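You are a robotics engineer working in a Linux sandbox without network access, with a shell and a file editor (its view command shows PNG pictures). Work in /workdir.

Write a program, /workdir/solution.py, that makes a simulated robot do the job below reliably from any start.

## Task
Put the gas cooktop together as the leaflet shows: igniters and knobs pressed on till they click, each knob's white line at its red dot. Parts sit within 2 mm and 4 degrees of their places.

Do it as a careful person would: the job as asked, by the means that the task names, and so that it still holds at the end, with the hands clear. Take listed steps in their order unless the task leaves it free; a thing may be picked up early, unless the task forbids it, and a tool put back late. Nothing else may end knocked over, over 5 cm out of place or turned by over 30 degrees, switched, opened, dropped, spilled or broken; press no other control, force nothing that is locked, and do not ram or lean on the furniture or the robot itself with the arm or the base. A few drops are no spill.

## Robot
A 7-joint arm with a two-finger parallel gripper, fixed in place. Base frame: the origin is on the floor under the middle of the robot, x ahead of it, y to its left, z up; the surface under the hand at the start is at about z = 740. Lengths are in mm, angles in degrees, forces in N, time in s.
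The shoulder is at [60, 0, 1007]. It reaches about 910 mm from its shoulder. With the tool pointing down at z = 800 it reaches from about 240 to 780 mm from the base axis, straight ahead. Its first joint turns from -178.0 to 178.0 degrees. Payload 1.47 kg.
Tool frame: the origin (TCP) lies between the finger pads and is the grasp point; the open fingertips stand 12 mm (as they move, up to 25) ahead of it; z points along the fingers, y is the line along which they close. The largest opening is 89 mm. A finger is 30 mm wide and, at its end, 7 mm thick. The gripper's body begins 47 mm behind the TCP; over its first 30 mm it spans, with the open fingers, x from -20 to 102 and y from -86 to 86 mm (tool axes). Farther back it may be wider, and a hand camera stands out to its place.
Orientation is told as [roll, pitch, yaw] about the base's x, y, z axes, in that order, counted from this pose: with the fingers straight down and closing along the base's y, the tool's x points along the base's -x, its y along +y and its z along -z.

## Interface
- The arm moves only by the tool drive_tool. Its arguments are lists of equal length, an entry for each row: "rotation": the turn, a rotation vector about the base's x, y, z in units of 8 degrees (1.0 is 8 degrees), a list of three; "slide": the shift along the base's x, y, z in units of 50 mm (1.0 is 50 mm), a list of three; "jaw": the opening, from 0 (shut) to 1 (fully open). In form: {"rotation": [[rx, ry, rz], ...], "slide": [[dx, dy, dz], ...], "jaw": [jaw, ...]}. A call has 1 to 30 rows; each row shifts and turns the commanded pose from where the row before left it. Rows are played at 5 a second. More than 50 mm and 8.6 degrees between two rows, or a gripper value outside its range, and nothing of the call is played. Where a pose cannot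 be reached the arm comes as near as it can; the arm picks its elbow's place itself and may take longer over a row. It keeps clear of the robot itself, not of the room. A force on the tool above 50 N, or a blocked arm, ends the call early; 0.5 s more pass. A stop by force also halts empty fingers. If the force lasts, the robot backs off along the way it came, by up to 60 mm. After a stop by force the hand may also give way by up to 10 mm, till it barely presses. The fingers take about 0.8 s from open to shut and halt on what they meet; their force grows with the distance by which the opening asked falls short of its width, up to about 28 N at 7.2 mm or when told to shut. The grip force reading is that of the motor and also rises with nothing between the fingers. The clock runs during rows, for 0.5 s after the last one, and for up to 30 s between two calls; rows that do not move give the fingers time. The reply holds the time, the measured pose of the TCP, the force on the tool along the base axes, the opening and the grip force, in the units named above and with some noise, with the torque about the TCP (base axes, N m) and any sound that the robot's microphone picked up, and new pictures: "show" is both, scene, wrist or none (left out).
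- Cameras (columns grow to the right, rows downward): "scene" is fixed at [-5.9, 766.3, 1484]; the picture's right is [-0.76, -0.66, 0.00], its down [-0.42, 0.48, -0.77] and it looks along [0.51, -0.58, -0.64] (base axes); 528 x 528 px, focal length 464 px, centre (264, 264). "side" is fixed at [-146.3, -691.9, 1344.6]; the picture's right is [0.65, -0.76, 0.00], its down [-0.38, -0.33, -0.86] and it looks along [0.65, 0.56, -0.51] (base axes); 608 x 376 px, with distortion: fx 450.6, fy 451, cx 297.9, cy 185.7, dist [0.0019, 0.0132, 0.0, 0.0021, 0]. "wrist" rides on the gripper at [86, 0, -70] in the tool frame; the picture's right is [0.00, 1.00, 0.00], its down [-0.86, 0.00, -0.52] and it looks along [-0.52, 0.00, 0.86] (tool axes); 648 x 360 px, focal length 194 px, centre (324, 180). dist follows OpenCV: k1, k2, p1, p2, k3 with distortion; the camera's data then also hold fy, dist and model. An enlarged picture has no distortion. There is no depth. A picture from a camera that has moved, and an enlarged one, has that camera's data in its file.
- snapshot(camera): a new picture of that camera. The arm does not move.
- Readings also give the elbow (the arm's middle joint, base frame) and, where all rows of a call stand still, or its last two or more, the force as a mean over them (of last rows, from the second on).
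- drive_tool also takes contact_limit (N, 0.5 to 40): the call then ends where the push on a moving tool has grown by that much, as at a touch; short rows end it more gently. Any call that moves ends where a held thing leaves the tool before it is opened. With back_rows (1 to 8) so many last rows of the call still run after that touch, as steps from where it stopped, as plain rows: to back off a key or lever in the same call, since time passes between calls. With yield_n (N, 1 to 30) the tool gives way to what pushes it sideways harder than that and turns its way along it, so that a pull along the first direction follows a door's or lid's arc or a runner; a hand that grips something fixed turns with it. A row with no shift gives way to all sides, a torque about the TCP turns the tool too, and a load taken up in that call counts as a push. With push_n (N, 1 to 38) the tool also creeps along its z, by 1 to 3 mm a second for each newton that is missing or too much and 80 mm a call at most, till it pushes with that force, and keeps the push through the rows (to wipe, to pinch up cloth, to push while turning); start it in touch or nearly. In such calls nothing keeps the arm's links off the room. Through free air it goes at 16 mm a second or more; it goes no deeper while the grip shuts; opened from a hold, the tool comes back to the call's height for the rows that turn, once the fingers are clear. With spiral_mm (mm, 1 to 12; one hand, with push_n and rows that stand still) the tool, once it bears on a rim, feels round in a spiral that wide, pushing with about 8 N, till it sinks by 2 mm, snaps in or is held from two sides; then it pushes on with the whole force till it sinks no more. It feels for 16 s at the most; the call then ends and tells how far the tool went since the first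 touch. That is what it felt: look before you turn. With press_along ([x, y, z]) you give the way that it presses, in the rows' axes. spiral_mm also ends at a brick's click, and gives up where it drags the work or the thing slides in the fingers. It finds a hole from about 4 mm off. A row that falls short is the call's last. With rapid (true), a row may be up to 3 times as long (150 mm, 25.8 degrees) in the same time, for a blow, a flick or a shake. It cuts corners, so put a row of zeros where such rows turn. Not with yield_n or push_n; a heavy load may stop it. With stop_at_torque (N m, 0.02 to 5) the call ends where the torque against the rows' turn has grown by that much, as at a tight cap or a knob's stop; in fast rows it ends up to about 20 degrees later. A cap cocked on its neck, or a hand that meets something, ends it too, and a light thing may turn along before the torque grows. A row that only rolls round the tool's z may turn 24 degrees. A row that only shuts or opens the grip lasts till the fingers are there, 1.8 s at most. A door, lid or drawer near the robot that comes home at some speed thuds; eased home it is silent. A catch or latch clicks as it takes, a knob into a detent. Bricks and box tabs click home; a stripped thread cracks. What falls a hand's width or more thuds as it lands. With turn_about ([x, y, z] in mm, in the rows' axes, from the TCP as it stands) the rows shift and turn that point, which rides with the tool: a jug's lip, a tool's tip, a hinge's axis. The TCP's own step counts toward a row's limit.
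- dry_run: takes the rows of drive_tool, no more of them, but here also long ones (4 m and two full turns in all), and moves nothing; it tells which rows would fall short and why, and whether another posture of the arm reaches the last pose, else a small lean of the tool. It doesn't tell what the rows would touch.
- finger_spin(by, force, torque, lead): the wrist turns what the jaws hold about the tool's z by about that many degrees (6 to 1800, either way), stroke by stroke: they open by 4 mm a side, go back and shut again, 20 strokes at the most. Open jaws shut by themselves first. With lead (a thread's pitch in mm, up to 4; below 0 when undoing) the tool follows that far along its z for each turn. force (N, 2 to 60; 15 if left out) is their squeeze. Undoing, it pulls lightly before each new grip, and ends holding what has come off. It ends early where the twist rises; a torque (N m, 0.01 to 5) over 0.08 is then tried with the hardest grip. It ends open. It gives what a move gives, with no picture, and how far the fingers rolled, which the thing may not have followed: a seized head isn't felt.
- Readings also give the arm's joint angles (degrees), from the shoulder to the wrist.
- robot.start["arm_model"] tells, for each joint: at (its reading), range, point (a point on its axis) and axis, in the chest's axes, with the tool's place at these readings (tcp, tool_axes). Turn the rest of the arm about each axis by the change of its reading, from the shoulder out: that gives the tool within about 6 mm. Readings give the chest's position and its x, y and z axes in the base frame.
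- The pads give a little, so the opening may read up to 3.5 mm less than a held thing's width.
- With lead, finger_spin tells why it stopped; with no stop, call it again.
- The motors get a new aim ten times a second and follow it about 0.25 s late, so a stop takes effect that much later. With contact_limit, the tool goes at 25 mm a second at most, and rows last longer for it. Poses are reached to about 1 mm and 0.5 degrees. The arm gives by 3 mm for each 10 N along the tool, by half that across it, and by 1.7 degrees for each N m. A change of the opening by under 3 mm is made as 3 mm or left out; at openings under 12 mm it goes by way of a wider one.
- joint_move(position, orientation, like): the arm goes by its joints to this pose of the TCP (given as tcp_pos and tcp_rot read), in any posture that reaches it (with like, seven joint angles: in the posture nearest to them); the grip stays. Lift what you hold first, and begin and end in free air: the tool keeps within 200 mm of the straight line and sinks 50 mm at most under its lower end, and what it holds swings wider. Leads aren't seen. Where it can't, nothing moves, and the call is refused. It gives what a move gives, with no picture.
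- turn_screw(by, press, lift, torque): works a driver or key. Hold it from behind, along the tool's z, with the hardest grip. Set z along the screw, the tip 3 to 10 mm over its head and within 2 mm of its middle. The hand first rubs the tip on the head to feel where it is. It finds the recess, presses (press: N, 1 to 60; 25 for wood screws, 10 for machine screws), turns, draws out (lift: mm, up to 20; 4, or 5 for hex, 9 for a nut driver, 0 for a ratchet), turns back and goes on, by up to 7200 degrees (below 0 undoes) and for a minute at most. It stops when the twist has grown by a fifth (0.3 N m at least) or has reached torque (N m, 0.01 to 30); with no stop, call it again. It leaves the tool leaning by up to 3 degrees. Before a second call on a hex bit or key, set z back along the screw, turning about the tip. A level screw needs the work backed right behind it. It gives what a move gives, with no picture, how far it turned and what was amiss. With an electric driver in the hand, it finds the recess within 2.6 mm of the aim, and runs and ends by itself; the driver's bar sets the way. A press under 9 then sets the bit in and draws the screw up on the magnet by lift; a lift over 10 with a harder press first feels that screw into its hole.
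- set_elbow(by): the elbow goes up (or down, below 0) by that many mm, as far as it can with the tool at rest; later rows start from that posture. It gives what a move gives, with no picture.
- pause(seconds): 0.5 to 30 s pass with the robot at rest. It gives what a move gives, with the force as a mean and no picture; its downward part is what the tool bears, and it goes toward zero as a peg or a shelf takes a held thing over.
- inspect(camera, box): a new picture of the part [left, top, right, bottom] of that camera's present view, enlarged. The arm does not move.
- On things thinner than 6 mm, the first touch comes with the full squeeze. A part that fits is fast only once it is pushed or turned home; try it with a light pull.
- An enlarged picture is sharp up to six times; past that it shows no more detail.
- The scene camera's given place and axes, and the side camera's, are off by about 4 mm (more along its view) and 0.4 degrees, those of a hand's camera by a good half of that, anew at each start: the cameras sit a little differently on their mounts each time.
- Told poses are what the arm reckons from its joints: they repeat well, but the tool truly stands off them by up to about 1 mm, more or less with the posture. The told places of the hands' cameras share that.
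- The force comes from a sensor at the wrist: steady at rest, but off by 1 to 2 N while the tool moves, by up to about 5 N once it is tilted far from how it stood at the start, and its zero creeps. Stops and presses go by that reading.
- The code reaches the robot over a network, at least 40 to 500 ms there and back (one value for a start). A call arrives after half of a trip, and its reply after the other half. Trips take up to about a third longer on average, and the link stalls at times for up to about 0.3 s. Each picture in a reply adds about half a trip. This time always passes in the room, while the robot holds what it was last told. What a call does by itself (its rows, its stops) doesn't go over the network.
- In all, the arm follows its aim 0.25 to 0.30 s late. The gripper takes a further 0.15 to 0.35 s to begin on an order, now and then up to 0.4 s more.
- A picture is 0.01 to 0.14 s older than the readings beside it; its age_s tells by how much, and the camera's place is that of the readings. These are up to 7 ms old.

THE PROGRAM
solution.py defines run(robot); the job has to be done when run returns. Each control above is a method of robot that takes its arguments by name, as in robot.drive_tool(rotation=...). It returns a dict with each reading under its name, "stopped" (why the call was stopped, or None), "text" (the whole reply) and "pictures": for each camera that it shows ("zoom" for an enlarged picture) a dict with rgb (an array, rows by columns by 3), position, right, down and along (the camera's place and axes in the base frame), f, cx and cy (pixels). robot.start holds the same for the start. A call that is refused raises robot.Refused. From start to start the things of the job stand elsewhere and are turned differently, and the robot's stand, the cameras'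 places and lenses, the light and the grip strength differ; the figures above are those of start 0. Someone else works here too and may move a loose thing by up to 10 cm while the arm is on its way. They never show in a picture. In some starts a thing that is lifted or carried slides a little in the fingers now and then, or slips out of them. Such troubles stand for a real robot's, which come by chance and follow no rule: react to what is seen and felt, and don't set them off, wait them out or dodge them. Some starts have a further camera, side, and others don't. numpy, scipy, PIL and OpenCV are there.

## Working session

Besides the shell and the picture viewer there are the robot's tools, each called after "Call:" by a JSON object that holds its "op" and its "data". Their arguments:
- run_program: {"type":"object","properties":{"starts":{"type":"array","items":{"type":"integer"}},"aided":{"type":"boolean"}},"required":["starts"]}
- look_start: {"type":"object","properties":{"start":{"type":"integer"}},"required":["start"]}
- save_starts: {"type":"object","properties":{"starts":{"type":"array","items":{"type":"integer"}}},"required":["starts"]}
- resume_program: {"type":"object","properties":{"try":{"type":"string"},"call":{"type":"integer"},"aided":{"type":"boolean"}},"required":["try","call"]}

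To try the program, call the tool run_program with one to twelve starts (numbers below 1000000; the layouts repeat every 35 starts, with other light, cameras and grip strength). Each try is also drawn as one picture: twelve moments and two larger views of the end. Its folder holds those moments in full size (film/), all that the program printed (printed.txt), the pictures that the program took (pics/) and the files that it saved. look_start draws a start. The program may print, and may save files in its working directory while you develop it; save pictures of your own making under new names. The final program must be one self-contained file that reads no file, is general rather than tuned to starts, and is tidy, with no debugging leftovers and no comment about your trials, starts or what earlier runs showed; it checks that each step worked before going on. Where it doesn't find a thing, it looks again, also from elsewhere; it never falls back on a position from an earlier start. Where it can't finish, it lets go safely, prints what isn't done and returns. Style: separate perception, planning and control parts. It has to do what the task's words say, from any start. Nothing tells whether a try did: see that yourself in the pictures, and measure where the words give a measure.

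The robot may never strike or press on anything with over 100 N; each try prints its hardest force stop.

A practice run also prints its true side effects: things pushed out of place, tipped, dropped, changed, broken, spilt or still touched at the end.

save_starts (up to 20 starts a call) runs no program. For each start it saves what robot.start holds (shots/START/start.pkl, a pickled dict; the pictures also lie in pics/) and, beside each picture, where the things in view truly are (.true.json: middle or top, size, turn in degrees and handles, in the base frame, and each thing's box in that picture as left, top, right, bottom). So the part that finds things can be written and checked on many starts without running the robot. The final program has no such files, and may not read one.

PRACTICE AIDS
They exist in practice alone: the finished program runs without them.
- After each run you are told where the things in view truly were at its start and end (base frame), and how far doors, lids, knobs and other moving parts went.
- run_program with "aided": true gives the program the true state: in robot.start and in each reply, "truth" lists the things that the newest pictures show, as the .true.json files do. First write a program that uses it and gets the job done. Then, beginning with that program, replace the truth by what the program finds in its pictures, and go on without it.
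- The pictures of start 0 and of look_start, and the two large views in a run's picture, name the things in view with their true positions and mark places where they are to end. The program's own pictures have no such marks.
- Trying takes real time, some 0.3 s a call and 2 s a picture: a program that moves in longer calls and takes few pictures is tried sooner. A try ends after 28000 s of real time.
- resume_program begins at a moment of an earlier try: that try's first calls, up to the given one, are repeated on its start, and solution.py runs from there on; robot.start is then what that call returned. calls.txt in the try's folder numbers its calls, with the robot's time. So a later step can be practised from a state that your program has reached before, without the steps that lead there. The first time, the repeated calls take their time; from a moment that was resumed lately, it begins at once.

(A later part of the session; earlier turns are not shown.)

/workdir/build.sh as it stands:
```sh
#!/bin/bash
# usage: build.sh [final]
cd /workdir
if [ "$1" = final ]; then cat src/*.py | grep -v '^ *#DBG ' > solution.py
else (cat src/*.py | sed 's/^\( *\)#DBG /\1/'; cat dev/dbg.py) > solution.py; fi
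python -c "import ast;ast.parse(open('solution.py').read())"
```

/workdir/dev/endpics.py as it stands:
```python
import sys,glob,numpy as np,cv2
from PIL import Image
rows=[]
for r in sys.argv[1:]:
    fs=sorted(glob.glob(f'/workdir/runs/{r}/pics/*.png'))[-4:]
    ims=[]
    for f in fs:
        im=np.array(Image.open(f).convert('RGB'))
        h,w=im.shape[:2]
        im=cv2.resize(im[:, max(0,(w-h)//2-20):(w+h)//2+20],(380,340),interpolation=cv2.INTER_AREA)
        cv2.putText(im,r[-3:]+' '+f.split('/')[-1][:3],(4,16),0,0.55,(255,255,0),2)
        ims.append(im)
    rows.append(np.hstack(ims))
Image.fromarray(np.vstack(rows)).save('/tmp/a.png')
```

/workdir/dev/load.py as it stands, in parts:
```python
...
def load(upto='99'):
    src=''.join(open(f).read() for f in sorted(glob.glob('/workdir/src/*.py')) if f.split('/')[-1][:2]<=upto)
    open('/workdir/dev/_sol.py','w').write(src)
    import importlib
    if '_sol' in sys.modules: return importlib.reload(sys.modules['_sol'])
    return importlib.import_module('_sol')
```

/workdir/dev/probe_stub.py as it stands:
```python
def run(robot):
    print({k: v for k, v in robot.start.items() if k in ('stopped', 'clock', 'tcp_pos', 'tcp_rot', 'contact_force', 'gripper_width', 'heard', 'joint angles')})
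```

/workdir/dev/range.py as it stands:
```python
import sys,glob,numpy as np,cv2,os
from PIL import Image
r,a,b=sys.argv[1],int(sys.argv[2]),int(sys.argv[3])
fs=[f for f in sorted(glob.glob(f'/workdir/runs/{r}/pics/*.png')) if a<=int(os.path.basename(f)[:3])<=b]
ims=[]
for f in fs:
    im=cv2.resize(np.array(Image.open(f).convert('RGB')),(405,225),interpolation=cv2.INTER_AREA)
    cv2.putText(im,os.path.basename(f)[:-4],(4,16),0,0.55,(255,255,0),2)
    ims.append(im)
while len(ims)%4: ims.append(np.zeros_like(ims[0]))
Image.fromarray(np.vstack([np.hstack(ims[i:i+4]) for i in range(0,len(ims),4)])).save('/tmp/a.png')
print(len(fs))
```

Call:
{"op": "run_program", "data": {"starts": [148,154,155,156,157,158,159,160,161,162,163,175]}}

```text
start 148: the program ran to its end; ended at 896 s after 488 calls; force stops 0; side effects: none; picture: runs/074_start148/film.png
truly, at the start (base frame, mm): large burner base middle [115.0, 550.0, 749.0], turned -92.0 degrees; large burner crown middle [53.0, 669.0, 749.0], turned -117.0 degrees; large burner cap middle [-7.0, 493.0, 747.0], turned -148.0 degrees; pan support middle [319.0, 807.0, 766.0], turned 174.0 degrees; knob seal middle [312.0, 170.0, 744.0], turned -158.0 degrees; knob collar middle [417.0, 108.0, 745.0], turned -43.0 degrees; small burner base middle [603.0, 44.0, 749.0], turned -42.0 degrees; small burner crown middle [764.0, 17.0, 749.0], turned 154.0 degrees; small burner cap middle [612.0, -116.0, 747.0], turned -135.0 degrees; pan support middle [864.0, 216.0, 766.0], turned 7.0 degrees; knob seal middle [340.0, 207.0, 744.0], turned -144.0 degrees; knob collar middle [551.0, -40.0, 745.0], turned -110.0 degrees; igniter middle [242.0, 192.0, 744.0], turned -48.0 degrees; burner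 knob middle [67.0, 432.0, 753.0], turned -154.0 degrees; igniter middle [271.0, 252.0, 765.0], turned -45.0 degrees; burner knob middle [213.0, 327.0, 753.0], turned -17.0 degrees
truly, at the end (base frame, mm): large burner base middle [339.0, 469.0, 788.0], turned -45.0 degrees; large burner crown middle [339.0, 469.0, 799.0], turned -157.0 degrees; large burner cap middle [338.0, 469.0, 809.0], turned 172.0 degrees; pan support middle [473.0, 334.0, 805.0], turned 45.0 degrees; knob seal middle [625.0, 267.0, 783.0], turned -168.0 degrees; knob collar middle [626.0, 266.0, 784.0], turned -33.0 degrees; small burner base middle [472.0, 334.0, 788.0], turned -45.0 degrees; small burner crown middle [473.0, 334.0, 799.0], turned -166.0 degrees; small burner cap middle [473.0, 334.0, 809.0], turned -85.0 degrees; pan support middle [339.0, 469.0, 805.0], turned 135.0 degrees; knob seal middle [540.0, 182.0, 783.0], turned -154.0 degrees; knob collar middle [540.0, 182.0, 784.0], turned -80.0 degrees; igniter middle [366.0, 496.0, 795.0], turned 85.0 degrees; burner knob middle [624.0, 267.0, 802.0], turned -45.0 degrees; igniter middle [496.0, 358.0, 795.0], turned -65.0 degrees; burner knob middle [540.0, 182.0, 802.0], turned -45.0 degrees
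The cooktop is put together.

start 154: the program ran to its end; ended at 962 s after 518 calls; force stops 0; side effects: none; picture: runs/074_start154/film.png
truly, at the start (base frame, mm): large burner base middle [501.0, 420.0, 749.0], turned -114.0 degrees; large burner crown middle [483.0, 546.0, 749.0], turned 89.0 degrees; large burner cap middle [357.0, 431.0, 747.0], turned 74.0 degrees; pan support middle [672.0, 427.0, 766.0], turned -94.0 degrees; knob seal middle [352.0, -216.0, 744.0], turned 10.0 degrees; knob collar middle [360.0, -88.0, 745.0], turned -30.0 degrees; small burner base middle [505.0, -311.0, 749.0], turned -61.0 degrees; small burner crown middle [381.0, -448.0, 749.0], turned 117.0 degrees; small burner cap middle [369.0, -306.0, 747.0], turned 52.0 degrees; pan support middle [696.0, -346.0, 766.0], turned -52.0 degrees; knob seal middle [356.0, 15.0, 744.0], turned 73.0 degrees; knob collar middle [490.0, -452.0, 745.0], turned -59.0 degrees; igniter middle [348.0, 136.0, 744.0], turned 177.0 degrees; burner knob middle [389.0, 347.0, 753.0], turned -64.0 degrees; igniter middle [371.0, 185.0, 744.0], turned -164.0 degrees; burner knob middle [367.0, 281.0, 753.0], turned 71.0 degrees
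truly, at the end (base frame, mm): large burner base middle [571.0, 192.0, 788.0], turned -90.0 degrees; large burner crown middle [570.0, 191.0, 799.0], turned 58.0 degrees; large burner cap middle [570.0, 191.0, 809.0], turned 34.0 degrees; pan support middle [570.0, 1.0, 805.0], turned -90.0 degrees; knob seal middle [630.0, -153.0, 783.0], turned 35.0 degrees; knob collar middle [630.0, -154.0, 784.0], turned -19.0 degrees; small burner base middle [571.0, 2.0, 788.0], turned -90.0 degrees; small burner crown middle [571.0, 2.0, 799.0], turned 167.0 degrees; small burner cap middle [571.0, 2.0, 809.0], turned 92.0 degrees; pan support middle [571.0, 191.0, 805.0], turned 0.0 degrees; knob seal middle [510.0, -153.0, 783.0], turned 54.0 degrees; knob collar middle [510.0, -153.0, 784.0], turned -29.0 degrees; igniter middle [604.0, 2.0, 795.0], turned 53.0 degrees; burner knob middle [510.0, -153.0, 802.0], turned -91.0 degrees; igniter middle [610.0, 192.0, 795.0], turned 99.0 degrees; burner knob middle [630.0, -153.0, 802.0], turned -90.0 degrees
The cooktop is put together.

start 155: the program ran to its end; ended at 1078 s after 567 calls; force stops 0; side effects: none; picture: runs/074_start155/film.png
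truly, at the start (base frame, mm): large burner base middle [420.0, 291.0, 749.0], turned -94.0 degrees; large burner crown middle [432.0, 413.0, 749.0], turned -29.0 degrees; large burner cap middle [528.0, 356.0, 747.0], turned 172.0 degrees; pan support middle [701.0, 359.0, 766.0], turned -92.0 degrees; knob seal middle [354.0, -71.0, 744.0], turned 110.0 degrees; knob collar middle [377.0, -195.0, 745.0], turned -101.0 degrees; small burner base middle [469.0, -388.0, 749.0], turned -97.0 degrees; small burner crown middle [394.0, -526.0, 749.0], turned -32.0 degrees; small burner cap middle [370.0, -388.0, 747.0], turned -178.0 degrees; pan support middle [695.0, -438.0, 766.0], turned -113.0 degrees; knob seal middle [368.0, -121.0, 744.0], turned 116.0 degrees; knob collar middle [342.0, -270.0, 745.0], turned 175.0 degrees; igniter middle [401.0, 45.0, 744.0], turned 144.0 degrees; burner knob middle [356.0, 183.0, 753.0], turned -77.0 degrees; igniter middle [400.0, -62.0, 744.0], turned 99.0 degrees; burner knob middle [369.0, 115.0, 753.0], turned -144.0 degrees
truly, at the end (base frame, mm): large burner base middle [571.0, 92.0, 788.0], turned -89.0 degrees; large burner crown middle [570.0, 92.0, 799.0], turned -70.0 degrees; large burner cap middle [570.0, 92.0, 809.0], turned 142.0 degrees; pan support middle [570.0, 92.0, 805.0], turned -90.0 degrees; knob seal middle [631.0, -253.0, 783.0], turned 154.0 degrees; knob collar middle [631.0, -252.0, 784.0], turned -91.0 degrees; small burner base middle [571.0, -99.0, 788.0], turned -90.0 degrees; small burner crown middle [570.0, -99.0, 799.0], turned 18.0 degrees; small burner cap middle [570.0, -98.0, 809.0], turned -138.0 degrees; pan support middle [571.0, -98.0, 805.0], turned -90.0 degrees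; knob seal middle [510.0, -253.0, 783.0], turned 105.0 degrees; knob collar middle [511.0, -253.0, 784.0], turned -176.0 degrees; igniter middle [610.0, 92.0, 795.0], turned 147.0 degrees; burner knob middle [630.0, -253.0, 802.0], turned -90.0 degrees; igniter middle [604.0, -98.0, 795.0], turned 12.0 degrees; burner knob middle [510.0, -253.0, 802.0], turned -90.0 degrees
igniter: the fingers did not get hold of it
igniter: it does not lie as it was laid
burner knob: it slipped out of the fingers
pan support: it slipped out of the fingers
The cooktop is put together.

start 156: the program ran to its end; ended at 911 s after 511 calls; force stops 0; side effects: none; picture: runs/074_start156/film.png
truly, at the start (base frame, mm): large burner base middle [496.0, 386.0, 749.0], turned -103.0 degrees; large burner crown middle [461.0, 503.0, 749.0], turned -93.0 degrees; large burner cap middle [368.0, 493.0, 747.0], turned 122.0 degrees; pan support middle [720.0, 445.0, 766.0], turned 15.0 degrees; knob seal middle [342.0, -20.0, 744.0], turned 150.0 degrees; knob collar middle [363.0, -104.0, 745.0], turned -84.0 degrees; small burner base middle [528.0, -347.0, 749.0], turned 26.0 degrees; small burner crown middle [419.0, -280.0, 749.0], turned -37.0 degrees; small burner cap middle [364.0, -364.0, 747.0], turned -153.0 degrees; pan support middle [751.0, -341.0, 766.0], turned -79.0 degrees; knob seal middle [344.0, -273.0, 744.0], turned -75.0 degrees; knob collar middle [363.0, -185.0, 745.0], turned -101.0 degrees; igniter middle [322.0, 155.0, 744.0], turned -151.0 degrees; burner knob middle [372.0, 358.0, 753.0], turned -159.0 degrees; igniter middle [388.0, -5.0, 744.0], turned 139.0 degrees; burner knob middle [367.0, 219.0, 753.0], turned -123.0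 degrees
truly, at the end (base frame, mm): large burner base middle [571.0, 192.0, 788.0], turned -91.0 degrees; large burner crown middle [571.0, 193.0, 799.0], turned -124.0 degrees; large burner cap middle [571.0, 192.0, 809.0], turned 82.0 degrees; pan support middle [570.0, 192.0, 805.0], turned 90.0 degrees; knob seal middle [510.0, -153.0, 783.0], turned 128.0 degrees; knob collar middle [631.0, -154.0, 784.0], turned -73.0 degrees; small burner base middle [570.0, 2.0, 788.0], turned -91.0 degrees; small burner crown middle [570.0, 2.0, 799.0], turned 3.0 degrees; small burner cap middle [570.0, 2.0, 809.0], turned -102.0 degrees; pan support middle [571.0, 1.0, 805.0], turned -90.0 degrees; knob seal middle [630.0, -153.0, 783.0], turned -55.0 degrees; knob collar middle [509.0, -153.0, 784.0], turned -91.0 degrees; igniter middle [610.0, 192.0, 795.0], turned 99.0 degrees; burner knob middle [510.0, -153.0, 802.0], turned -90.0 degrees; igniter middle [604.0, 2.0, 795.0], turned 94.0 degrees; burner knob middle [630.0, -153.0, 802.0], turned -90.0 degrees
The cooktop is put together.

start 157: the program ran to its end; ended at 951 s after 552 calls; force stops 0; side effects: none; picture: runs/074_start157/film.png
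truly, at the start (base frame, mm): large burner base middle [645.0, -58.0, 749.0], turned -133.0 degrees; large burner crown middle [660.0, 109.0, 749.0], turned -9.0 degrees; large burner cap middle [472.0, 25.0, 747.0], turned 126.0 degrees; pan support middle [793.0, -219.0, 766.0], turned 133.0 degrees; knob seal middle [271.0, -228.0, 744.0], turned -31.0 degrees; knob collar middle [183.0, -333.0, 745.0], turned -59.0 degrees; small burner base middle [29.0, -526.0, 749.0], turned -60.0 degrees; small burner crown middle [43.0, -689.0, 749.0], turned -14.0 degrees; small burner cap middle [130.0, -611.0, 747.0], turned -1.0 degrees; pan support middle [296.0, -811.0, 766.0], turned 112.0 degrees; knob seal middle [240.0, -270.0, 744.0], turned 61.0 degrees; knob collar middle [69.0, -430.0, 745.0], turned 41.0 degrees; igniter middle [323.0, -236.0, 744.0], turned -162.0 degrees; burner knob middle [446.0, -59.0, 753.0], turned -20.0 degrees; igniter middle [301.0, -175.0, 744.0], turned 174.0 degrees; burner knob middle [410.0, -129.0, 753.0], turned 171.0 degrees
truly, at the end (base frame, mm): large burner base middle [539.0, -268.0, 788.0], turned -135.0 degrees; large burner crown middle [539.0, -268.0, 799.0], turned -49.0 degrees; large burner cap middle [539.0, -267.0, 809.0], turned 96.0 degrees; pan support middle [540.0, -268.0, 805.0], turned 135.0 degrees; knob seal middle [337.0, -554.0, 783.0], turned -96.0 degrees; knob collar middle [253.0, -469.0, 784.0], turned -61.0 degrees; small burner base middle [405.0, -403.0, 788.0], turned -134.0 degrees; small burner crown middle [405.0, -402.0, 799.0], turned 36.0 degrees; small burner cap middle [405.0, -402.0, 809.0], turned 38.0 degrees; pan support middle [405.0, -402.0, 805.0], turned 45.0 degrees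; knob seal middle [252.0, -469.0, 783.0], turned 61.0 degrees; knob collar middle [337.0, -554.0, 784.0], turned 59.0 degrees; igniter middle [567.0, -296.0, 795.0], turned 5.0 degrees; burner knob middle [337.0, -554.0, 802.0], turned -135.0 degrees; igniter middle [429.0, -426.0, 795.0], turned -49.0 degrees; burner knob middle [252.0, -469.0, 802.0], turned -135.0 degrees
small burner base: it does not look right
The cooktop is put together.

start 158: the program ran to its end; ended at 1019 s after 507 calls; force stops 0; side effects: none; picture: runs/074_start158/film.png
truly, at the start (base frame, mm): large burner base middle [128.0, 536.0, 749.0], turned -56.0 degrees; large burner crown middle [39.0, 654.0, 749.0], turned -27.0 degrees; large burner cap middle [-29.0, 553.0, 747.0], turned 45.0 degrees; pan support middle [285.0, 751.0, 766.0], turned -39.0 degrees; knob seal middle [272.0, 187.0, 744.0], turned -5.0 degrees; knob collar middle [429.0, 89.0, 745.0], turned -9.0 degrees; small burner base middle [644.0, 63.0, 749.0], turned 18.0 degrees; small burner crown middle [734.0, -38.0, 749.0], turned 150.0 degrees; small burner cap middle [503.0, 9.0, 747.0], turned -59.0 degrees; pan support middle [820.0, 176.0, 766.0], turned -19.0 degrees; knob seal middle [358.0, 120.0, 744.0], turned 167.0 degrees; knob collar middle [684.0, -96.0, 745.0], turned -131.0 degrees; igniter middle [163.0, 285.0, 744.0], turned 15.0 degrees; burner knob middle [82.0, 425.0, 753.0], turned 113.0 degrees; igniter middle [234.0, 236.0, 744.0], turned 156.0 degrees; burner knob middle [207.0, 336.0, 753.0], turned -63.0 degrees
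truly, at the end (base frame, mm): large burner base middle [339.0, 468.0, 788.0], turned -45.0 degrees; large burner crown middle [338.0, 468.0, 799.0], turned -65.0 degrees; large burner cap middle [338.0, 468.0, 809.0], turned 5.0 degrees; pan support middle [473.0, 334.0, 805.0], turned -135.0 degrees; knob seal middle [540.0, 182.0, 783.0], turned -20.0 degrees; knob collar middle [625.0, 266.0, 784.0], turned 1.0 degrees; small burner base middle [473.0, 334.0, 788.0], turned -45.0 degrees; small burner crown middle [473.0, 334.0, 799.0], turned -171.0 degrees; small burner cap middle [473.0, 334.0, 809.0], turned -29.0 degrees; pan support middle [338.0, 468.0, 805.0], turned 135.0 degrees; knob seal middle [625.0, 267.0, 783.0], turned 161.0 degrees; knob collar middle [540.0, 182.0, 784.0], turned -101.0 degrees; igniter middle [366.0, 496.0, 795.0], turned 149.0 degrees; burner knob middle [540.0, 182.0, 802.0], turned -45.0 degrees; igniter middle [496.0, 358.0, 795.0], turned -49.0 degrees; burner knob middle [624.0, 267.0, 802.0], turned -45.0 degrees
The cooktop is put together.

start 159: the program ran to its end; ended at 1325 s after 635 calls; force stops 0; side effects: none; picture: runs/074_start159/film.png
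truly, at the start (base frame, mm): large burner base middle [196.0, 606.0, 749.0], turned 127.0 degrees; large burner crown middle [113.0, 689.0, 749.0], turned -138.0 degrees; large burner cap middle [147.0, 499.0, 747.0], turned 49.0 degrees; pan support middle [294.0, 756.0, 766.0], turned -50.0 degrees; knob seal middle [308.0, 230.0, 744.0], turned -46.0 degrees; knob collar middle [415.0, 114.0, 745.0], turned -113.0 degrees; small burner base middle [656.0, 60.0, 749.0], turned 14.0 degrees; small burner crown middle [581.0, -65.0, 749.0], turned -122.0 degrees; small burner cap middle [731.0, -55.0, 747.0], turned -71.0 degrees; pan support middle [837.0, 151.0, 766.0], turned 121.0 degrees; knob seal middle [369.0, 181.0, 744.0], turned -130.0 degrees; knob collar middle [478.0, 40.0, 745.0], turned -53.0 degrees; igniter middle [239.0, 284.0, 765.0], turned -45.0 degrees; burner knob middle [77.0, 441.0, 753.0], turned 165.0 degrees; igniter middle [210.0, 243.0, 744.0], turned 46.0 degrees; burner knob middle [179.0, 362.0, 753.0], turned -166.0 degrees
truly, at the end (base frame, mm): large burner base middle [339.0, 468.0, 788.0], turned -45.0 degrees; large burner crown middle [339.0, 469.0, 799.0], turned 106.0 degrees; large burner cap middle [339.0, 468.0, 809.0], turned 17.0 degrees; pan support middle [473.0, 334.0, 805.0], turned -135.0 degrees; knob seal middle [540.0, 182.0, 783.0], turned 97.0 degrees; knob collar middle [625.0, 267.0, 784.0], turned -102.0 degrees; small burner base middle [472.0, 335.0, 788.0], turned -45.0 degrees; small burner crown middle [473.0, 334.0, 799.0], turned -82.0 degrees; small burner cap middle [473.0, 334.0, 809.0], turned -31.0 degrees; pan support middle [338.0, 469.0, 805.0], turned -135.0 degrees; knob seal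 middle [625.0, 267.0, 783.0], turned -140.0 degrees; knob collar middle [540.0, 182.0, 784.0], turned -33.0 degrees; igniter middle [496.0, 358.0, 795.0], turned -65.0 degrees; burner knob middle [624.0, 267.0, 802.0], turned -45.0 degrees; igniter middle [366.0, 496.0, 795.0], turned 82.0 degrees; burner knob middle [540.0, 182.0, 802.0], turned -45.0 degrees
large burner crown: it slipped out of the fingers
large burner cap: the large burner crown is no longer there to bear it
large burner crown: it lay on its face
knob seal: it slipped out of the fingers
The cooktop is put together.

start 160: the program ran to its end; ended at 1066 s after 552 calls; force stops 0; side effects: none; picture: runs/074_start160/film.png
truly, at the start (base frame, mm): large burner base middle [58.0, 615.0, 749.0], turned -65.0 degrees; large burner crown middle [-121.0, 648.0, 749.0], turned -12.0 degrees; large burner cap middle [-48.0, 552.0, 747.0], turned -132.0 degrees; pan support middle [161.0, 772.0, 766.0], turned -26.0 degrees; knob seal middle [232.0, 291.0, 744.0], turned -81.0 degrees; knob collar middle [360.0, 145.0, 745.0], turned -12.0 degrees; small burner base middle [542.0, 109.0, 749.0], turned 52.0 degrees; small burner crown middle [673.0, 49.0, 749.0], turned 47.0 degrees; small burner cap middle [542.0, -41.0, 747.0], turned -141.0 degrees; pan support middle [766.0, 245.0, 766.0], turned -171.0 degrees; knob seal middle [280.0, 198.0, 744.0], turned -63.0 degrees; knob collar middle [422.0, 77.0, 745.0], turned -162.0 degrees; igniter middle [183.0, 378.0, 744.0], turned 117.0 degrees; burner knob middle [-10.0, 481.0, 753.0], turned -63.0 degrees; igniter middle [168.0, 310.0, 744.0], turned 58.0 degrees; burner knob middle [100.0, 420.0, 753.0],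 turned -46.0 degrees
truly, at the end (base frame, mm): large burner base middle [268.0, 539.0, 788.0], turned -45.0 degrees; large burner crown middle [268.0, 539.0, 799.0], turned -43.0 degrees; large burner cap middle [267.0, 539.0, 809.0], turned -172.0 degrees; pan support middle [402.0, 404.0, 805.0], turned -45.0 degrees; knob seal middle [469.0, 253.0, 783.0], turned 172.0 degrees; knob collar middle [470.0, 253.0, 784.0], turned -2.0 degrees; small burner base middle [402.0, 405.0, 788.0], turned -45.0 degrees; small burner crown middle [402.0, 405.0, 799.0], turned 87.0 degrees; small burner cap middle [402.0, 405.0, 809.0], turned -95.0 degrees; pan support middle [267.0, 540.0, 805.0], turned -135.0 degrees; knob seal middle [554.0, 338.0, 783.0], turned -59.0 degrees; knob collar middle [553.0, 339.0, 784.0], turned -145.0 degrees; burner knob middle [469.0, 253.0, 802.0], turned -44.0 degrees; igniter middle [295.0, 567.0, 795.0], turned 179.0 degrees; burner knob middle [554.0, 337.0, 802.0], turned -45.0 degrees; gas cooktop middle [373.0, 433.0, 770.0], turned -45.0 degrees
large burner base: it does not look right
large burner crown: it no longer shows where it lay
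The cooktop is put together.

start 161: the program ran to its end; ended at 996 s after 549 calls; force stops 0; side effects: none; picture: runs/074_start161/film.png
truly, at the start (base frame, mm): large burner base middle [518.0, 390.0, 749.0], turned 95.0 degrees; large burner crown middle [494.0, 531.0, 749.0], turned 114.0 degrees; large burner cap middle [402.0, 391.0, 747.0], turned -161.0 degrees; pan support middle [708.0, 428.0, 766.0], turned 65.0 degrees; knob seal middle [355.0, -214.0, 744.0], turned -80.0 degrees; knob collar middle [365.0, -148.0, 745.0], turned 123.0 degrees; small burner base middle [566.0, -292.0, 749.0], turned -76.0 degrees; small burner crown middle [596.0, -416.0, 749.0], turned 43.0 degrees; small burner cap middle [391.0, -284.0, 747.0], turned 43.0 degrees; pan support middle [790.0, -332.0, 766.0], turned 161.0 degrees; knob seal middle [371.0, 40.0, 744.0], turned -66.0 degrees; knob collar middle [436.0, -392.0, 745.0], turned -51.0 degrees; igniter middle [318.0, 212.0, 744.0], turned -36.0 degrees; burner knob middle [355.0, 297.0, 753.0], turned -98.0 degrees; igniter middle [337.0, 92.0, 744.0], turned -155.0 degrees; burner knob middle [379.0, 212.0, 753.0], turned -151.0 degrees
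truly, at the end (base frame, mm): large burner base middle [571.0, 191.0, 788.0], turned -90.0 degrees; large burner crown middle [570.0, 192.0, 799.0], turned 84.0 degrees; large burner cap middle [570.0, 192.0, 809.0], turned 169.0 degrees; pan support middle [571.0, 192.0, 805.0], turned 90.0 degrees; knob seal middle [510.0, -153.0, 783.0], turned -74.0 degrees; knob collar middle [631.0, -153.0, 784.0], turned 133.0 degrees; small burner base middle [571.0, 2.0, 788.0], turned -90.0 degrees; small burner crown middle [570.0, 2.0, 799.0], turned 83.0 degrees; small burner cap middle [570.0, 2.0, 809.0], turned 83.0 degrees; pan support middle [571.0, 2.0, 805.0], turned -90.0 degrees; knob seal middle [630.0, -154.0, 783.0], turned -175.0 degrees; knob collar middle [510.0, -152.0, 784.0], turned -21.0 degrees; igniter middle [604.0, 2.0, 795.0], turned 53.0 degrees; burner knob middle [630.0, -153.0, 802.0], turned -90.0 degrees; igniter middle [610.0, 192.0, 795.0], turned 47.0 degrees; burner knob middle [510.0, -153.0, 802.0], turned -90.0 degrees
igniter: the fingers did not get hold of it
The cooktop is put together.

start 162: the program ran to its end; ended at 905 s after 531 calls; force stops 0; side effects: none; picture: runs/074_start162/film.png
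truly, at the start (base frame, mm): large burner base middle [561.0, 313.0, 749.0], turned 85.0 degrees; large burner crown middle [426.0, 391.0, 749.0], turned -157.0 degrees; large burner cap middle [420.0, 260.0, 747.0], turned -15.0 degrees; pan support middle [762.0, 357.0, 766.0], turned -130.0 degrees; knob seal middle [332.0, -1.0, 744.0], turned 140.0 degrees; knob collar middle [346.0, -155.0, 745.0], turned -49.0 degrees; small burner base middle [529.0, -387.0, 749.0], turned -65.0 degrees; small burner crown middle [510.0, -504.0, 749.0], turned -24.0 degrees; small burner cap middle [393.0, -549.0, 747.0], turned -24.0 degrees; pan support middle [737.0, -459.0, 766.0], turned 62.0 degrees; knob seal middle [343.0, -69.0, 744.0], turned -21.0 degrees; knob collar middle [370.0, -247.0, 745.0], turned -93.0 degrees; igniter middle [320.0, 22.0, 744.0], turned -10.0 degrees; burner knob middle [370.0, 162.0, 753.0], turned -39.0 degrees; igniter middle [370.0, -13.0, 765.0], turned -90.0 degrees; burner knob middle [367.0, 90.0, 753.0], turned 84.0 degrees
truly, at the end (base frame, mm): large burner base middle [571.0, 92.0, 788.0], turned -90.0 degrees; large burner crown middle [571.0, 92.0, 799.0], turned 163.0 degrees; large burner cap middle [570.0, 92.0, 809.0], turned -45.0 degrees; pan support middle [570.0, -99.0, 805.0], turned 90.0 degrees; knob seal middle [630.0, -253.0, 783.0], turned 115.0 degrees; knob collar middle [511.0, -253.0, 784.0], turned -50.0 degrees; small burner base middle [571.0, -98.0, 788.0], turned -90.0 degrees; small burner crown middle [571.0, -98.0, 799.0], turned 17.0 degrees; small burner cap middle [570.0, -98.0, 809.0], turned 26.0 degrees; pan support middle [571.0, 92.0, 805.0], turned 180.0 degrees; knob seal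 middle [511.0, -253.0, 783.0], turned -75.0 degrees; knob collar middle [631.0, -254.0, 784.0], turned -73.0 degrees; igniter middle [610.0, 92.0, 795.0], turned 45.0 degrees; burner knob middle [510.0, -253.0, 802.0], turned -90.0 degrees; igniter middle [604.0, -98.0, 795.0], turned -99.0 degrees; burner knob middle [630.0, -253.0, 802.0], turned -90.0 degrees
The cooktop is put together.

start 163: the program ran to its end; ended at 946 s after 536 calls; force stops 0; side effects: none; picture: runs/074_start163/film.png
truly, at the start (base frame, mm): large burner base middle [166.0, 571.0, 749.0], turned -44.0 degrees; large burner crown middle [-6.0, 544.0, 749.0], turned -180.0 degrees; large burner cap middle [95.0, 660.0, 747.0], turned 102.0 degrees; pan support middle [311.0, 769.0, 766.0], turned -146.0 degrees; knob seal middle [275.0, 196.0, 744.0], turned 33.0 degrees; knob collar middle [337.0, 171.0, 745.0], turned -40.0 degrees; small burner base middle [661.0, 85.0, 749.0], turned -12.0 degrees; small burner crown middle [730.0, 5.0, 749.0], turned -131.0 degrees; small burner cap middle [590.0, -73.0, 747.0], turned -44.0 degrees; pan support middle [816.0, 198.0, 766.0], turned 128.0 degrees; knob seal middle [461.0, 66.0, 744.0], turned 38.0 degrees; knob collar middle [691.0, -109.0, 745.0], turned -142.0 degrees; igniter middle [227.0, 250.0, 744.0], turned 76.0 degrees; burner knob middle [150.0, 351.0, 753.0], turned 63.0 degrees; igniter middle [229.0, 209.0, 744.0], turned 159.0 degrees; burner knob middle [181.0, 300.0, 753.0], turned 133.0 degrees
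truly, at the end (base frame, mm): large burner base middle [339.0, 469.0, 788.0], turned -46.0 degrees; large burner crown middle [338.0, 468.0, 799.0], turned 140.0 degrees; large burner cap middle [338.0, 469.0, 809.0], turned 72.0 degrees; pan support middle [472.0, 334.0, 805.0], turned 135.0 degrees; knob seal middle [540.0, 182.0, 783.0], turned 13.0 degrees; knob collar middle [626.0, 267.0, 784.0], turned -37.0 degrees; small burner base middle [473.0, 334.0, 788.0], turned -45.0 degrees; small burner crown middle [473.0, 334.0, 799.0], turned -101.0 degrees; small burner cap middle [473.0, 334.0, 809.0], turned -3.0 degrees; pan support middle [338.0, 469.0, 805.0], turned -135.0 degrees; knob seal middle [625.0, 267.0, 783.0], turned 64.0 degrees; knob collar middle [541.0, 181.0, 784.0], turned -112.0 degrees; igniter middle [366.0, 496.0, 795.0], turned 98.0 degrees; burner knob middle [540.0, 182.0, 802.0], turned -45.0 degrees; igniter middle [496.0, 358.0, 795.0], turned -48.0 degrees; burner knob middle [624.0, 267.0, 802.0], turned -45.0 degrees
knob collar: the fingers did not get hold of it
The cooktop is put together.

start 175: the program ran to its end; ended at 1050 s after 537 calls; force stops 0; side effects: none; picture: runs/074_start175/film.png
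truly, at the start (base frame, mm): large burner base middle [473.0, 380.0, 749.0], turned -119.0 degrees; large burner crown middle [464.0, 528.0, 749.0], turned -164.0 degrees; large burner cap middle [361.0, 513.0, 747.0], turned -141.0 degrees; pan support middle [701.0, 439.0, 766.0], turned -6.0 degrees; knob seal middle [388.0, -149.0, 744.0], turned 103.0 degrees; knob collar middle [380.0, 6.0, 745.0], turned 168.0 degrees; small burner base middle [483.0, -366.0, 749.0], turned 165.0 degrees; small burner crown middle [596.0, -382.0, 749.0], turned -91.0 degrees; small burner cap middle [382.0, -449.0, 747.0], turned 179.0 degrees; pan support middle [783.0, -391.0, 766.0], turned -47.0 degrees; knob seal middle [392.0, 196.0, 744.0], turned -81.0 degrees; knob collar middle [369.0, -253.0, 745.0], turned 128.0 degrees; igniter middle [331.0, 174.0, 744.0], turned -79.0 degrees; burner knob middle [353.0, 377.0, 753.0], turned 28.0 degrees; igniter middle [396.0, 107.0, 744.0], turned 97.0 degrees; burner knob middle [386.0, 266.0, 753.0], turned 172.0 degrees
truly, at the end (base frame, mm): large burner base middle [571.0, 192.0, 788.0], turned -90.0 degrees; large burner crown middle [570.0, 192.0, 799.0], turned 166.0 degrees; large burner cap middle [571.0, 191.0, 809.0], turned 179.0 degrees; pan support middle [571.0, 192.0, 805.0], turned 90.0 degrees; knob seal middle [510.0, -153.0, 783.0], turned 105.0 degrees; knob collar middle [511.0, -153.0, 784.0], turned 149.0 degrees; small burner base middle [571.0, 2.0, 788.0], turned -90.0 degrees; small burner crown middle [570.0, 2.0, 799.0], turned -51.0 degrees; small burner cap middle [570.0, 2.0, 809.0], turned -131.0 degrees; pan support middle [570.0, 2.0, 805.0], turned 90.0 degrees; knob seal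 middle [630.0, -153.0, 783.0], turned -155.0 degrees; knob collar middle [631.0, -153.0, 784.0], turned 148.0 degrees; igniter middle [604.0, 2.0, 795.0], turned 41.0 degrees; burner knob middle [630.0, -153.0, 802.0], turned -90.0 degrees; burner knob middle [510.0, -153.0, 802.0], turned -90.0 degrees; gas cooktop middle [570.0, 42.0, 770.0], turned -90.0 degrees
knob seal: the fingers did not get hold of it
The cooktop is put together.
```

```bash
cd /workdir && python dev/endpics.py 074_start159 074_start160 074_start175 && cp /tmp/a.png /tmp/b.png && python dev/range.py 074_start159 255 420 && python -c "
from PIL import Image
a=Image.open('/tmp/a.png'); a.resize((a.width*3//4,a.height*3//4)).save('/tmp/a.png')
b=Image.open('/tmp/b.png'); b.resize((b.width*3//4,b.height*3//4)).save('/tmp/b.png')"
```

```text
31
```

View /tmp/b.png

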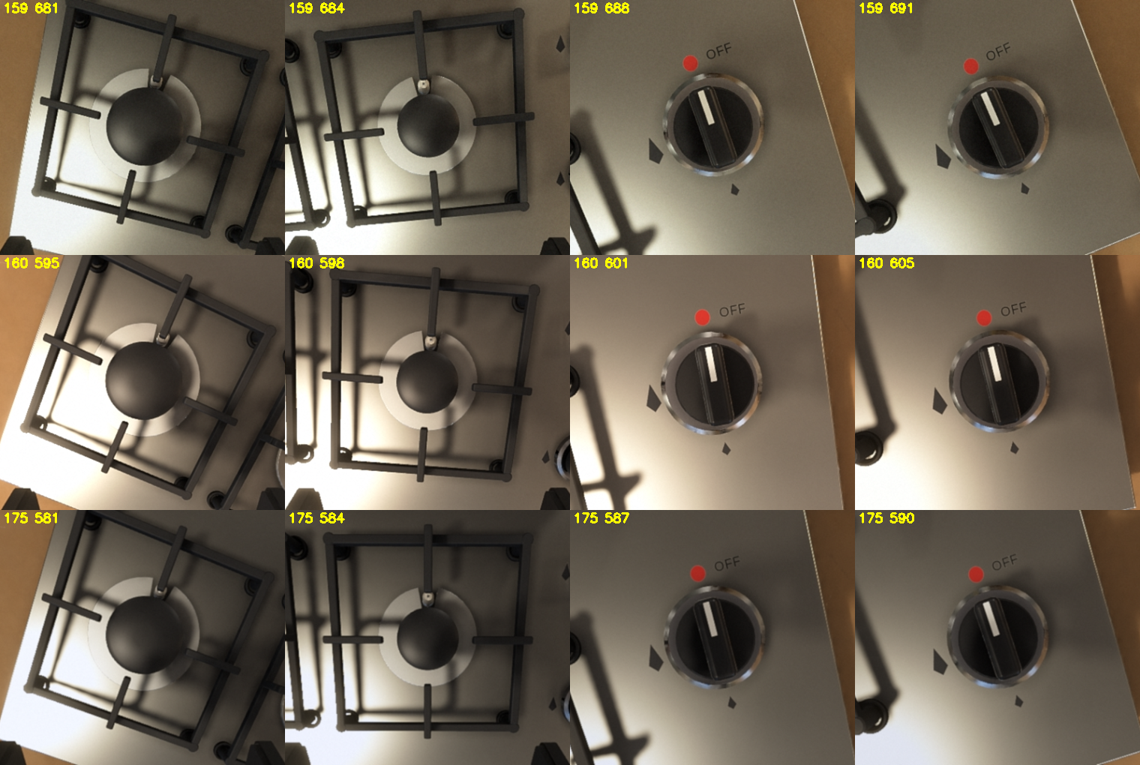

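View /tmp/a.png

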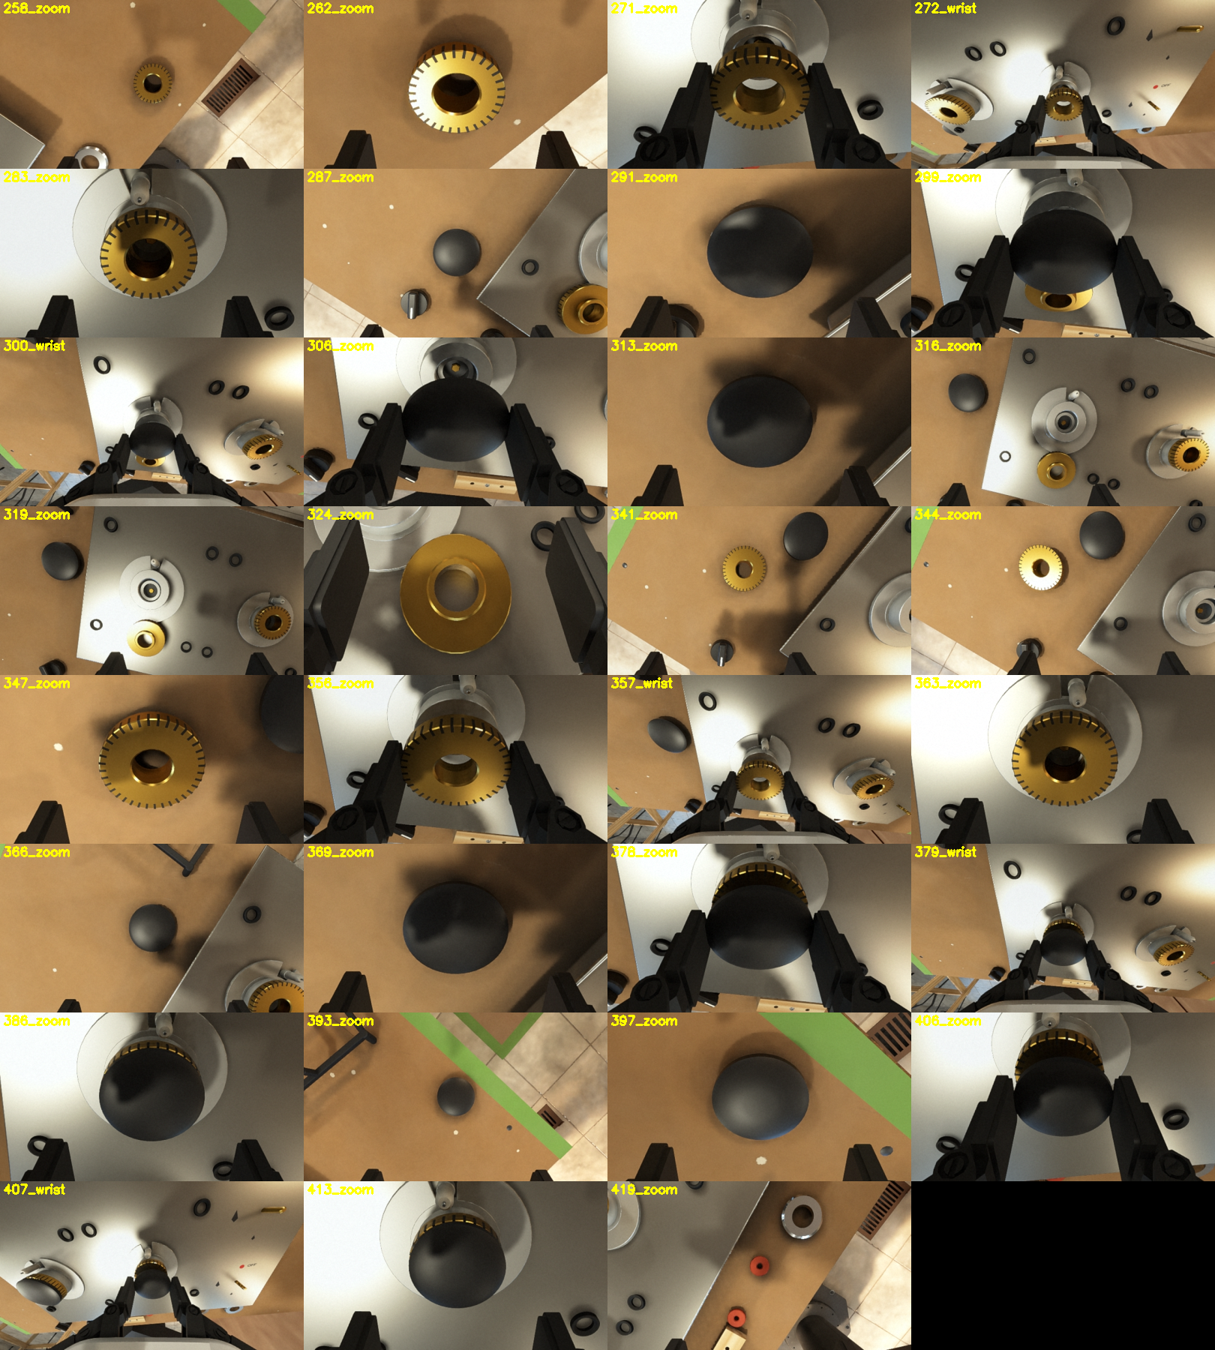

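```bash
cd /workdir && cmp solution.py dev/final_v3.py && python - <<'EOF'
import glob,os,json
pics=[os.path.basename(f) for f in sorted(glob.glob('runs/074_start159/pics/*.png')) if not os.path.basename(f).startswith('000')]
calls=[l.split() for l in open('runs/074_start159/calls.txt')]
shots=[c for c in calls if c[3] in('inspect','snapshot')]
m={p[:3]:int(c[0]) for p,c in zip(pics,shots)}
print(len(pics),len(shots),{k:m[k] for k in ('272','283','287')})
print('; '.join(' '.join(c) for c in calls[m['283']-1:m['287']]))
for n in ('283','287'): print(json.load(open(glob.glob(f'runs/074_start159/pics/{n}_*.json')[0]))['position'])
EOF
cp dev/probe_stub.py solution.py
```

```text
123 123 {'272': 234, '283': 244, '287': 248}
244 516.8 s inspect; 245 520.1 s drive_tool; 246 521.7 s joint_move; 247 523.1 s pause; 248 523.5 s inspect
[543.3, 383.9, 945.0]
[148.6, 498.3, 996.2]
```

Call:
{"op": "resume_program", "data": {"try": "074_start159", "call": 244}}

```text
start 159: the program ran to its end; ended at 517 s after 0 calls; force stops 0; side effects: none; picture: runs/075_start159/film.png
truly, at the start (base frame, mm): large burner base middle [196.0, 606.0, 749.0], turned 127.0 degrees; large burner crown middle [113.0, 689.0, 749.0], turned -138.0 degrees; large burner cap middle [147.0, 499.0, 747.0], turned 49.0 degrees; pan support middle [294.0, 756.0, 766.0], turned -50.0 degrees; knob seal middle [308.0, 230.0, 744.0], turned -46.0 degrees; knob collar middle [415.0, 114.0, 745.0], turned -113.0 degrees; small burner base middle [656.0, 60.0, 749.0], turned 14.0 degrees; small burner crown middle [581.0, -65.0, 749.0], turned -122.0 degrees; small burner cap middle [731.0, -55.0, 747.0], turned -71.0 degrees; pan support middle [837.0, 151.0, 766.0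], turned 121.0 degrees; knob seal middle [369.0, 181.0, 744.0], turned -130.0 degrees; knob collar middle [478.0, 40.0, 745.0], turned -53.0 degrees; igniter middle [239.0, 284.0, 765.0], turned -45.0 degrees; burner knob middle [77.0, 441.0, 753.0], turned 165.0 degrees; igniter middle [210.0, 243.0, 744.0], turned 46.0 degrees; burner knob middle [179.0, 362.0, 753.0], turned -166.0 degrees
truly, at the end (base frame, mm): large burner base middle [339.0, 468.0, 788.0], turned -42.0 degrees; large burner crown middle [290.0, 407.0, 790.0], turned -159.0 degrees; large burner cap middle [147.0, 499.0, 747.0], turned 49.0 degrees; pan support middle [294.0, 756.0, 766.0], turned -50.0 degrees; knob seal middle [308.0, 230.0, 744.0], turned -46.0 degrees; knob collar middle [415.0, 114.0, 745.0], turned -113.0 degrees; small burner base middle [472.0, 335.0, 788.0], turned -45.0 degrees; small burner crown middle [472.0, 336.0, 799.0], turned -82.0 degrees; small burner cap middle [731.0, -55.0, 747.0], turned -71.0 degrees; pan support middle [837.0, 151.0, 766.0], turned 121.0 degrees; knob seal middle [369.0, 181.0, 744.0], turned -130.0 degrees; knob collar middle [478.0, 40.0, 745.0], turned -53.0 degrees; igniter middle [496.0, 358.0, 795.0], turned -65.0 degrees; burner knob middle [77.0, 441.0, 753.0], turned 165.0 degrees; igniter middle [366.0, 496.0, 795.0], turned 82.0 degrees; burner knob middle [179.0, 362.0, 753.0], turned -166.0 degrees
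{'stopped': None, 'clock': 516.8, 'tcp_pos': [471.4, 334.6, 874.9], 'tcp_rot': [-0.1, 0.2, -145.0], 'contact_force': [-0.3, 0.4, 0.1], 'gripper_width': 56.4, 'joint angles': [35.7, 17.0, 3.7, 111.1, -1.3, 51.7, 5.0]}
```

Call:
{"op": "resume_program", "data": {"try": "074_start159", "call": 245}}

```text
start 159: the program ran to its end; ended at 520 s after 0 calls; force stops 0; side effects: none; picture: runs/076_start159/film.png
truly, at the start (base frame, mm): large burner base middle [196.0, 606.0, 749.0], turned 127.0 degrees; large burner crown middle [113.0, 689.0, 749.0], turned -138.0 degrees; large burner cap middle [147.0, 499.0, 747.0], turned 49.0 degrees; pan support middle [294.0, 756.0, 766.0], turned -50.0 degrees; knob seal middle [308.0, 230.0, 744.0], turned -46.0 degrees; knob collar middle [415.0, 114.0, 745.0], turned -113.0 degrees; small burner base middle [656.0, 60.0, 749.0], turned 14.0 degrees; small burner crown middle [581.0, -65.0, 749.0], turned -122.0 degrees; small burner cap middle [731.0, -55.0, 747.0], turned -71.0 degrees; pan support middle [837.0, 151.0, 766.0], turned 121.0 degrees; knob seal middle [369.0, 181.0, 744.0], turned -130.0 degrees; knob collar middle [478.0, 40.0, 745.0], turned -53.0 degrees; igniter middle [239.0, 284.0, 765.0], turned -45.0 degrees; burner knob middle [77.0, 441.0, 753.0], turned 165.0 degrees; igniter middle [210.0, 243.0, 744.0], turned 46.0 degrees; burner knob middle [179.0, 362.0, 753.0], turned -166.0 degrees
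truly, at the end (base frame, mm): large burner base middle [339.0, 468.0, 788.0], turned -42.0 degrees; large burner crown middle [290.0, 407.0, 790.0], turned -159.0 degrees; large burner cap middle [147.0, 499.0, 747.0], turned 49.0 degrees; pan support middle [294.0, 756.0, 766.0], turned -50.0 degrees; knob seal middle [308.0, 230.0, 744.0], turned -46.0 degrees; knob collar middle [415.0, 114.0, 745.0], turned -113.0 degrees; small burner base middle [472.0, 335.0, 788.0], turned -45.0 degrees; small burner crown middle [472.0, 336.0, 799.0], turned -82.0 degrees; small burner cap middle [731.0, -55.0, 747.0], turned -71.0 degrees; pan support middle [837.0, 151.0, 766.0], turned 121.0 degrees; knob seal middle [369.0, 181.0, 744.0], turned -130.0 degrees; knob collar middle [478.0, 40.0, 745.0], turned -53.0 degrees; igniter middle [496.0, 358.0, 795.0], turned -65.0 degrees; burner knob middle [77.0, 441.0, 753.0], turned 165.0 degrees; igniter middle [366.0, 496.0, 795.0], turned 82.0 degrees; burner knob middle [179.0, 362.0, 753.0], turned -166.0 degrees
{'stopped': None, 'clock': 520.1, 'tcp_pos': [136.7, 441.2, 902.0], 'tcp_rot': [0.1, 19.4, -99.8], 'contact_force': [0.0, 0.2, 0.1], 'gripper_width': 88.8, 'joint angles': [56.4, -10.6, 24.4, 146.1, 9.7, 24.5, -7.2]}
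```

```bash
cd /workdir && ./build.sh final && cmp solution.py dev/final_v3.py && echo restored
```

```text
restored
```

```bash
cd /workdir && cmp solution.py dev/final_v3.py && echo final-in-place; python - <<'EOF'
import glob,os,numpy as np,cv2
from PIL import Image
fs=[f for f in sorted(glob.glob('runs/074_start159/pics/*.png')) if 232<=int(os.path.basename(f)[:3])<=255]
print([os.path.basename(f) for f in fs])
ims=[]
for f in fs[-5:]+['runs/074_start159/pics/272_wrist.png']:
    im=np.array(Image.open(f).convert('RGB'))
    if f.endswith('272_wrist.png'): im=im[150:294,0:256]
    im=cv2.resize(im,(405,225),interpolation=cv2.INTER_CUBIC); cv2.putText(im,os.path.basename(f)[:-4],(4,16),0,0.55,(255,255,0),2); ims.append(im)
while len(ims)%3: ims.append(np.zeros_like(ims[0]))
Image.fromarray(np.vstack([np.hstack(ims[i:i+3]) for i in range(0,len(ims),3)])).save('/tmp/a.png')
EOF
sed -n 216,244p runs/074_start159/calls.txt | cut -d' ' -f1,2,4 | tr '\n' ';'
```

```text
final-in-place
['232_zoom.png', '236_zoom.png', '244_zoom.png', '245_wrist.png', '253_zoom.png']
216 461.1 inspect;217 464.2 drive_tool;218 465.8 joint_move;219 468.5 drive_tool;220 469.9 pause;221 470.3 inspect;222 473.6 drive_tool;223 474.9 pause;224 475.3 inspect;225 477.2 drive_tool;226 481.0 drive_tool;227 483.2 drive_tool;228 485.5 drive_tool;229 490.5 drive_tool;230 493.8 drive_tool;231 495.5 drive_tool;232 496.9 pause;233 497.3 inspect;234 498.2 snapshot;235 500.3 drive_tool;236 501.5 drive_tool;237 504.8 drive_tool;238 507.0 drive_tool;239 508.2 drive_tool;240 510.5 drive_tool;241 512.6 drive_tool;242 515.0 drive_tool;243 516.4 pause;244 516.8 inspect;
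```

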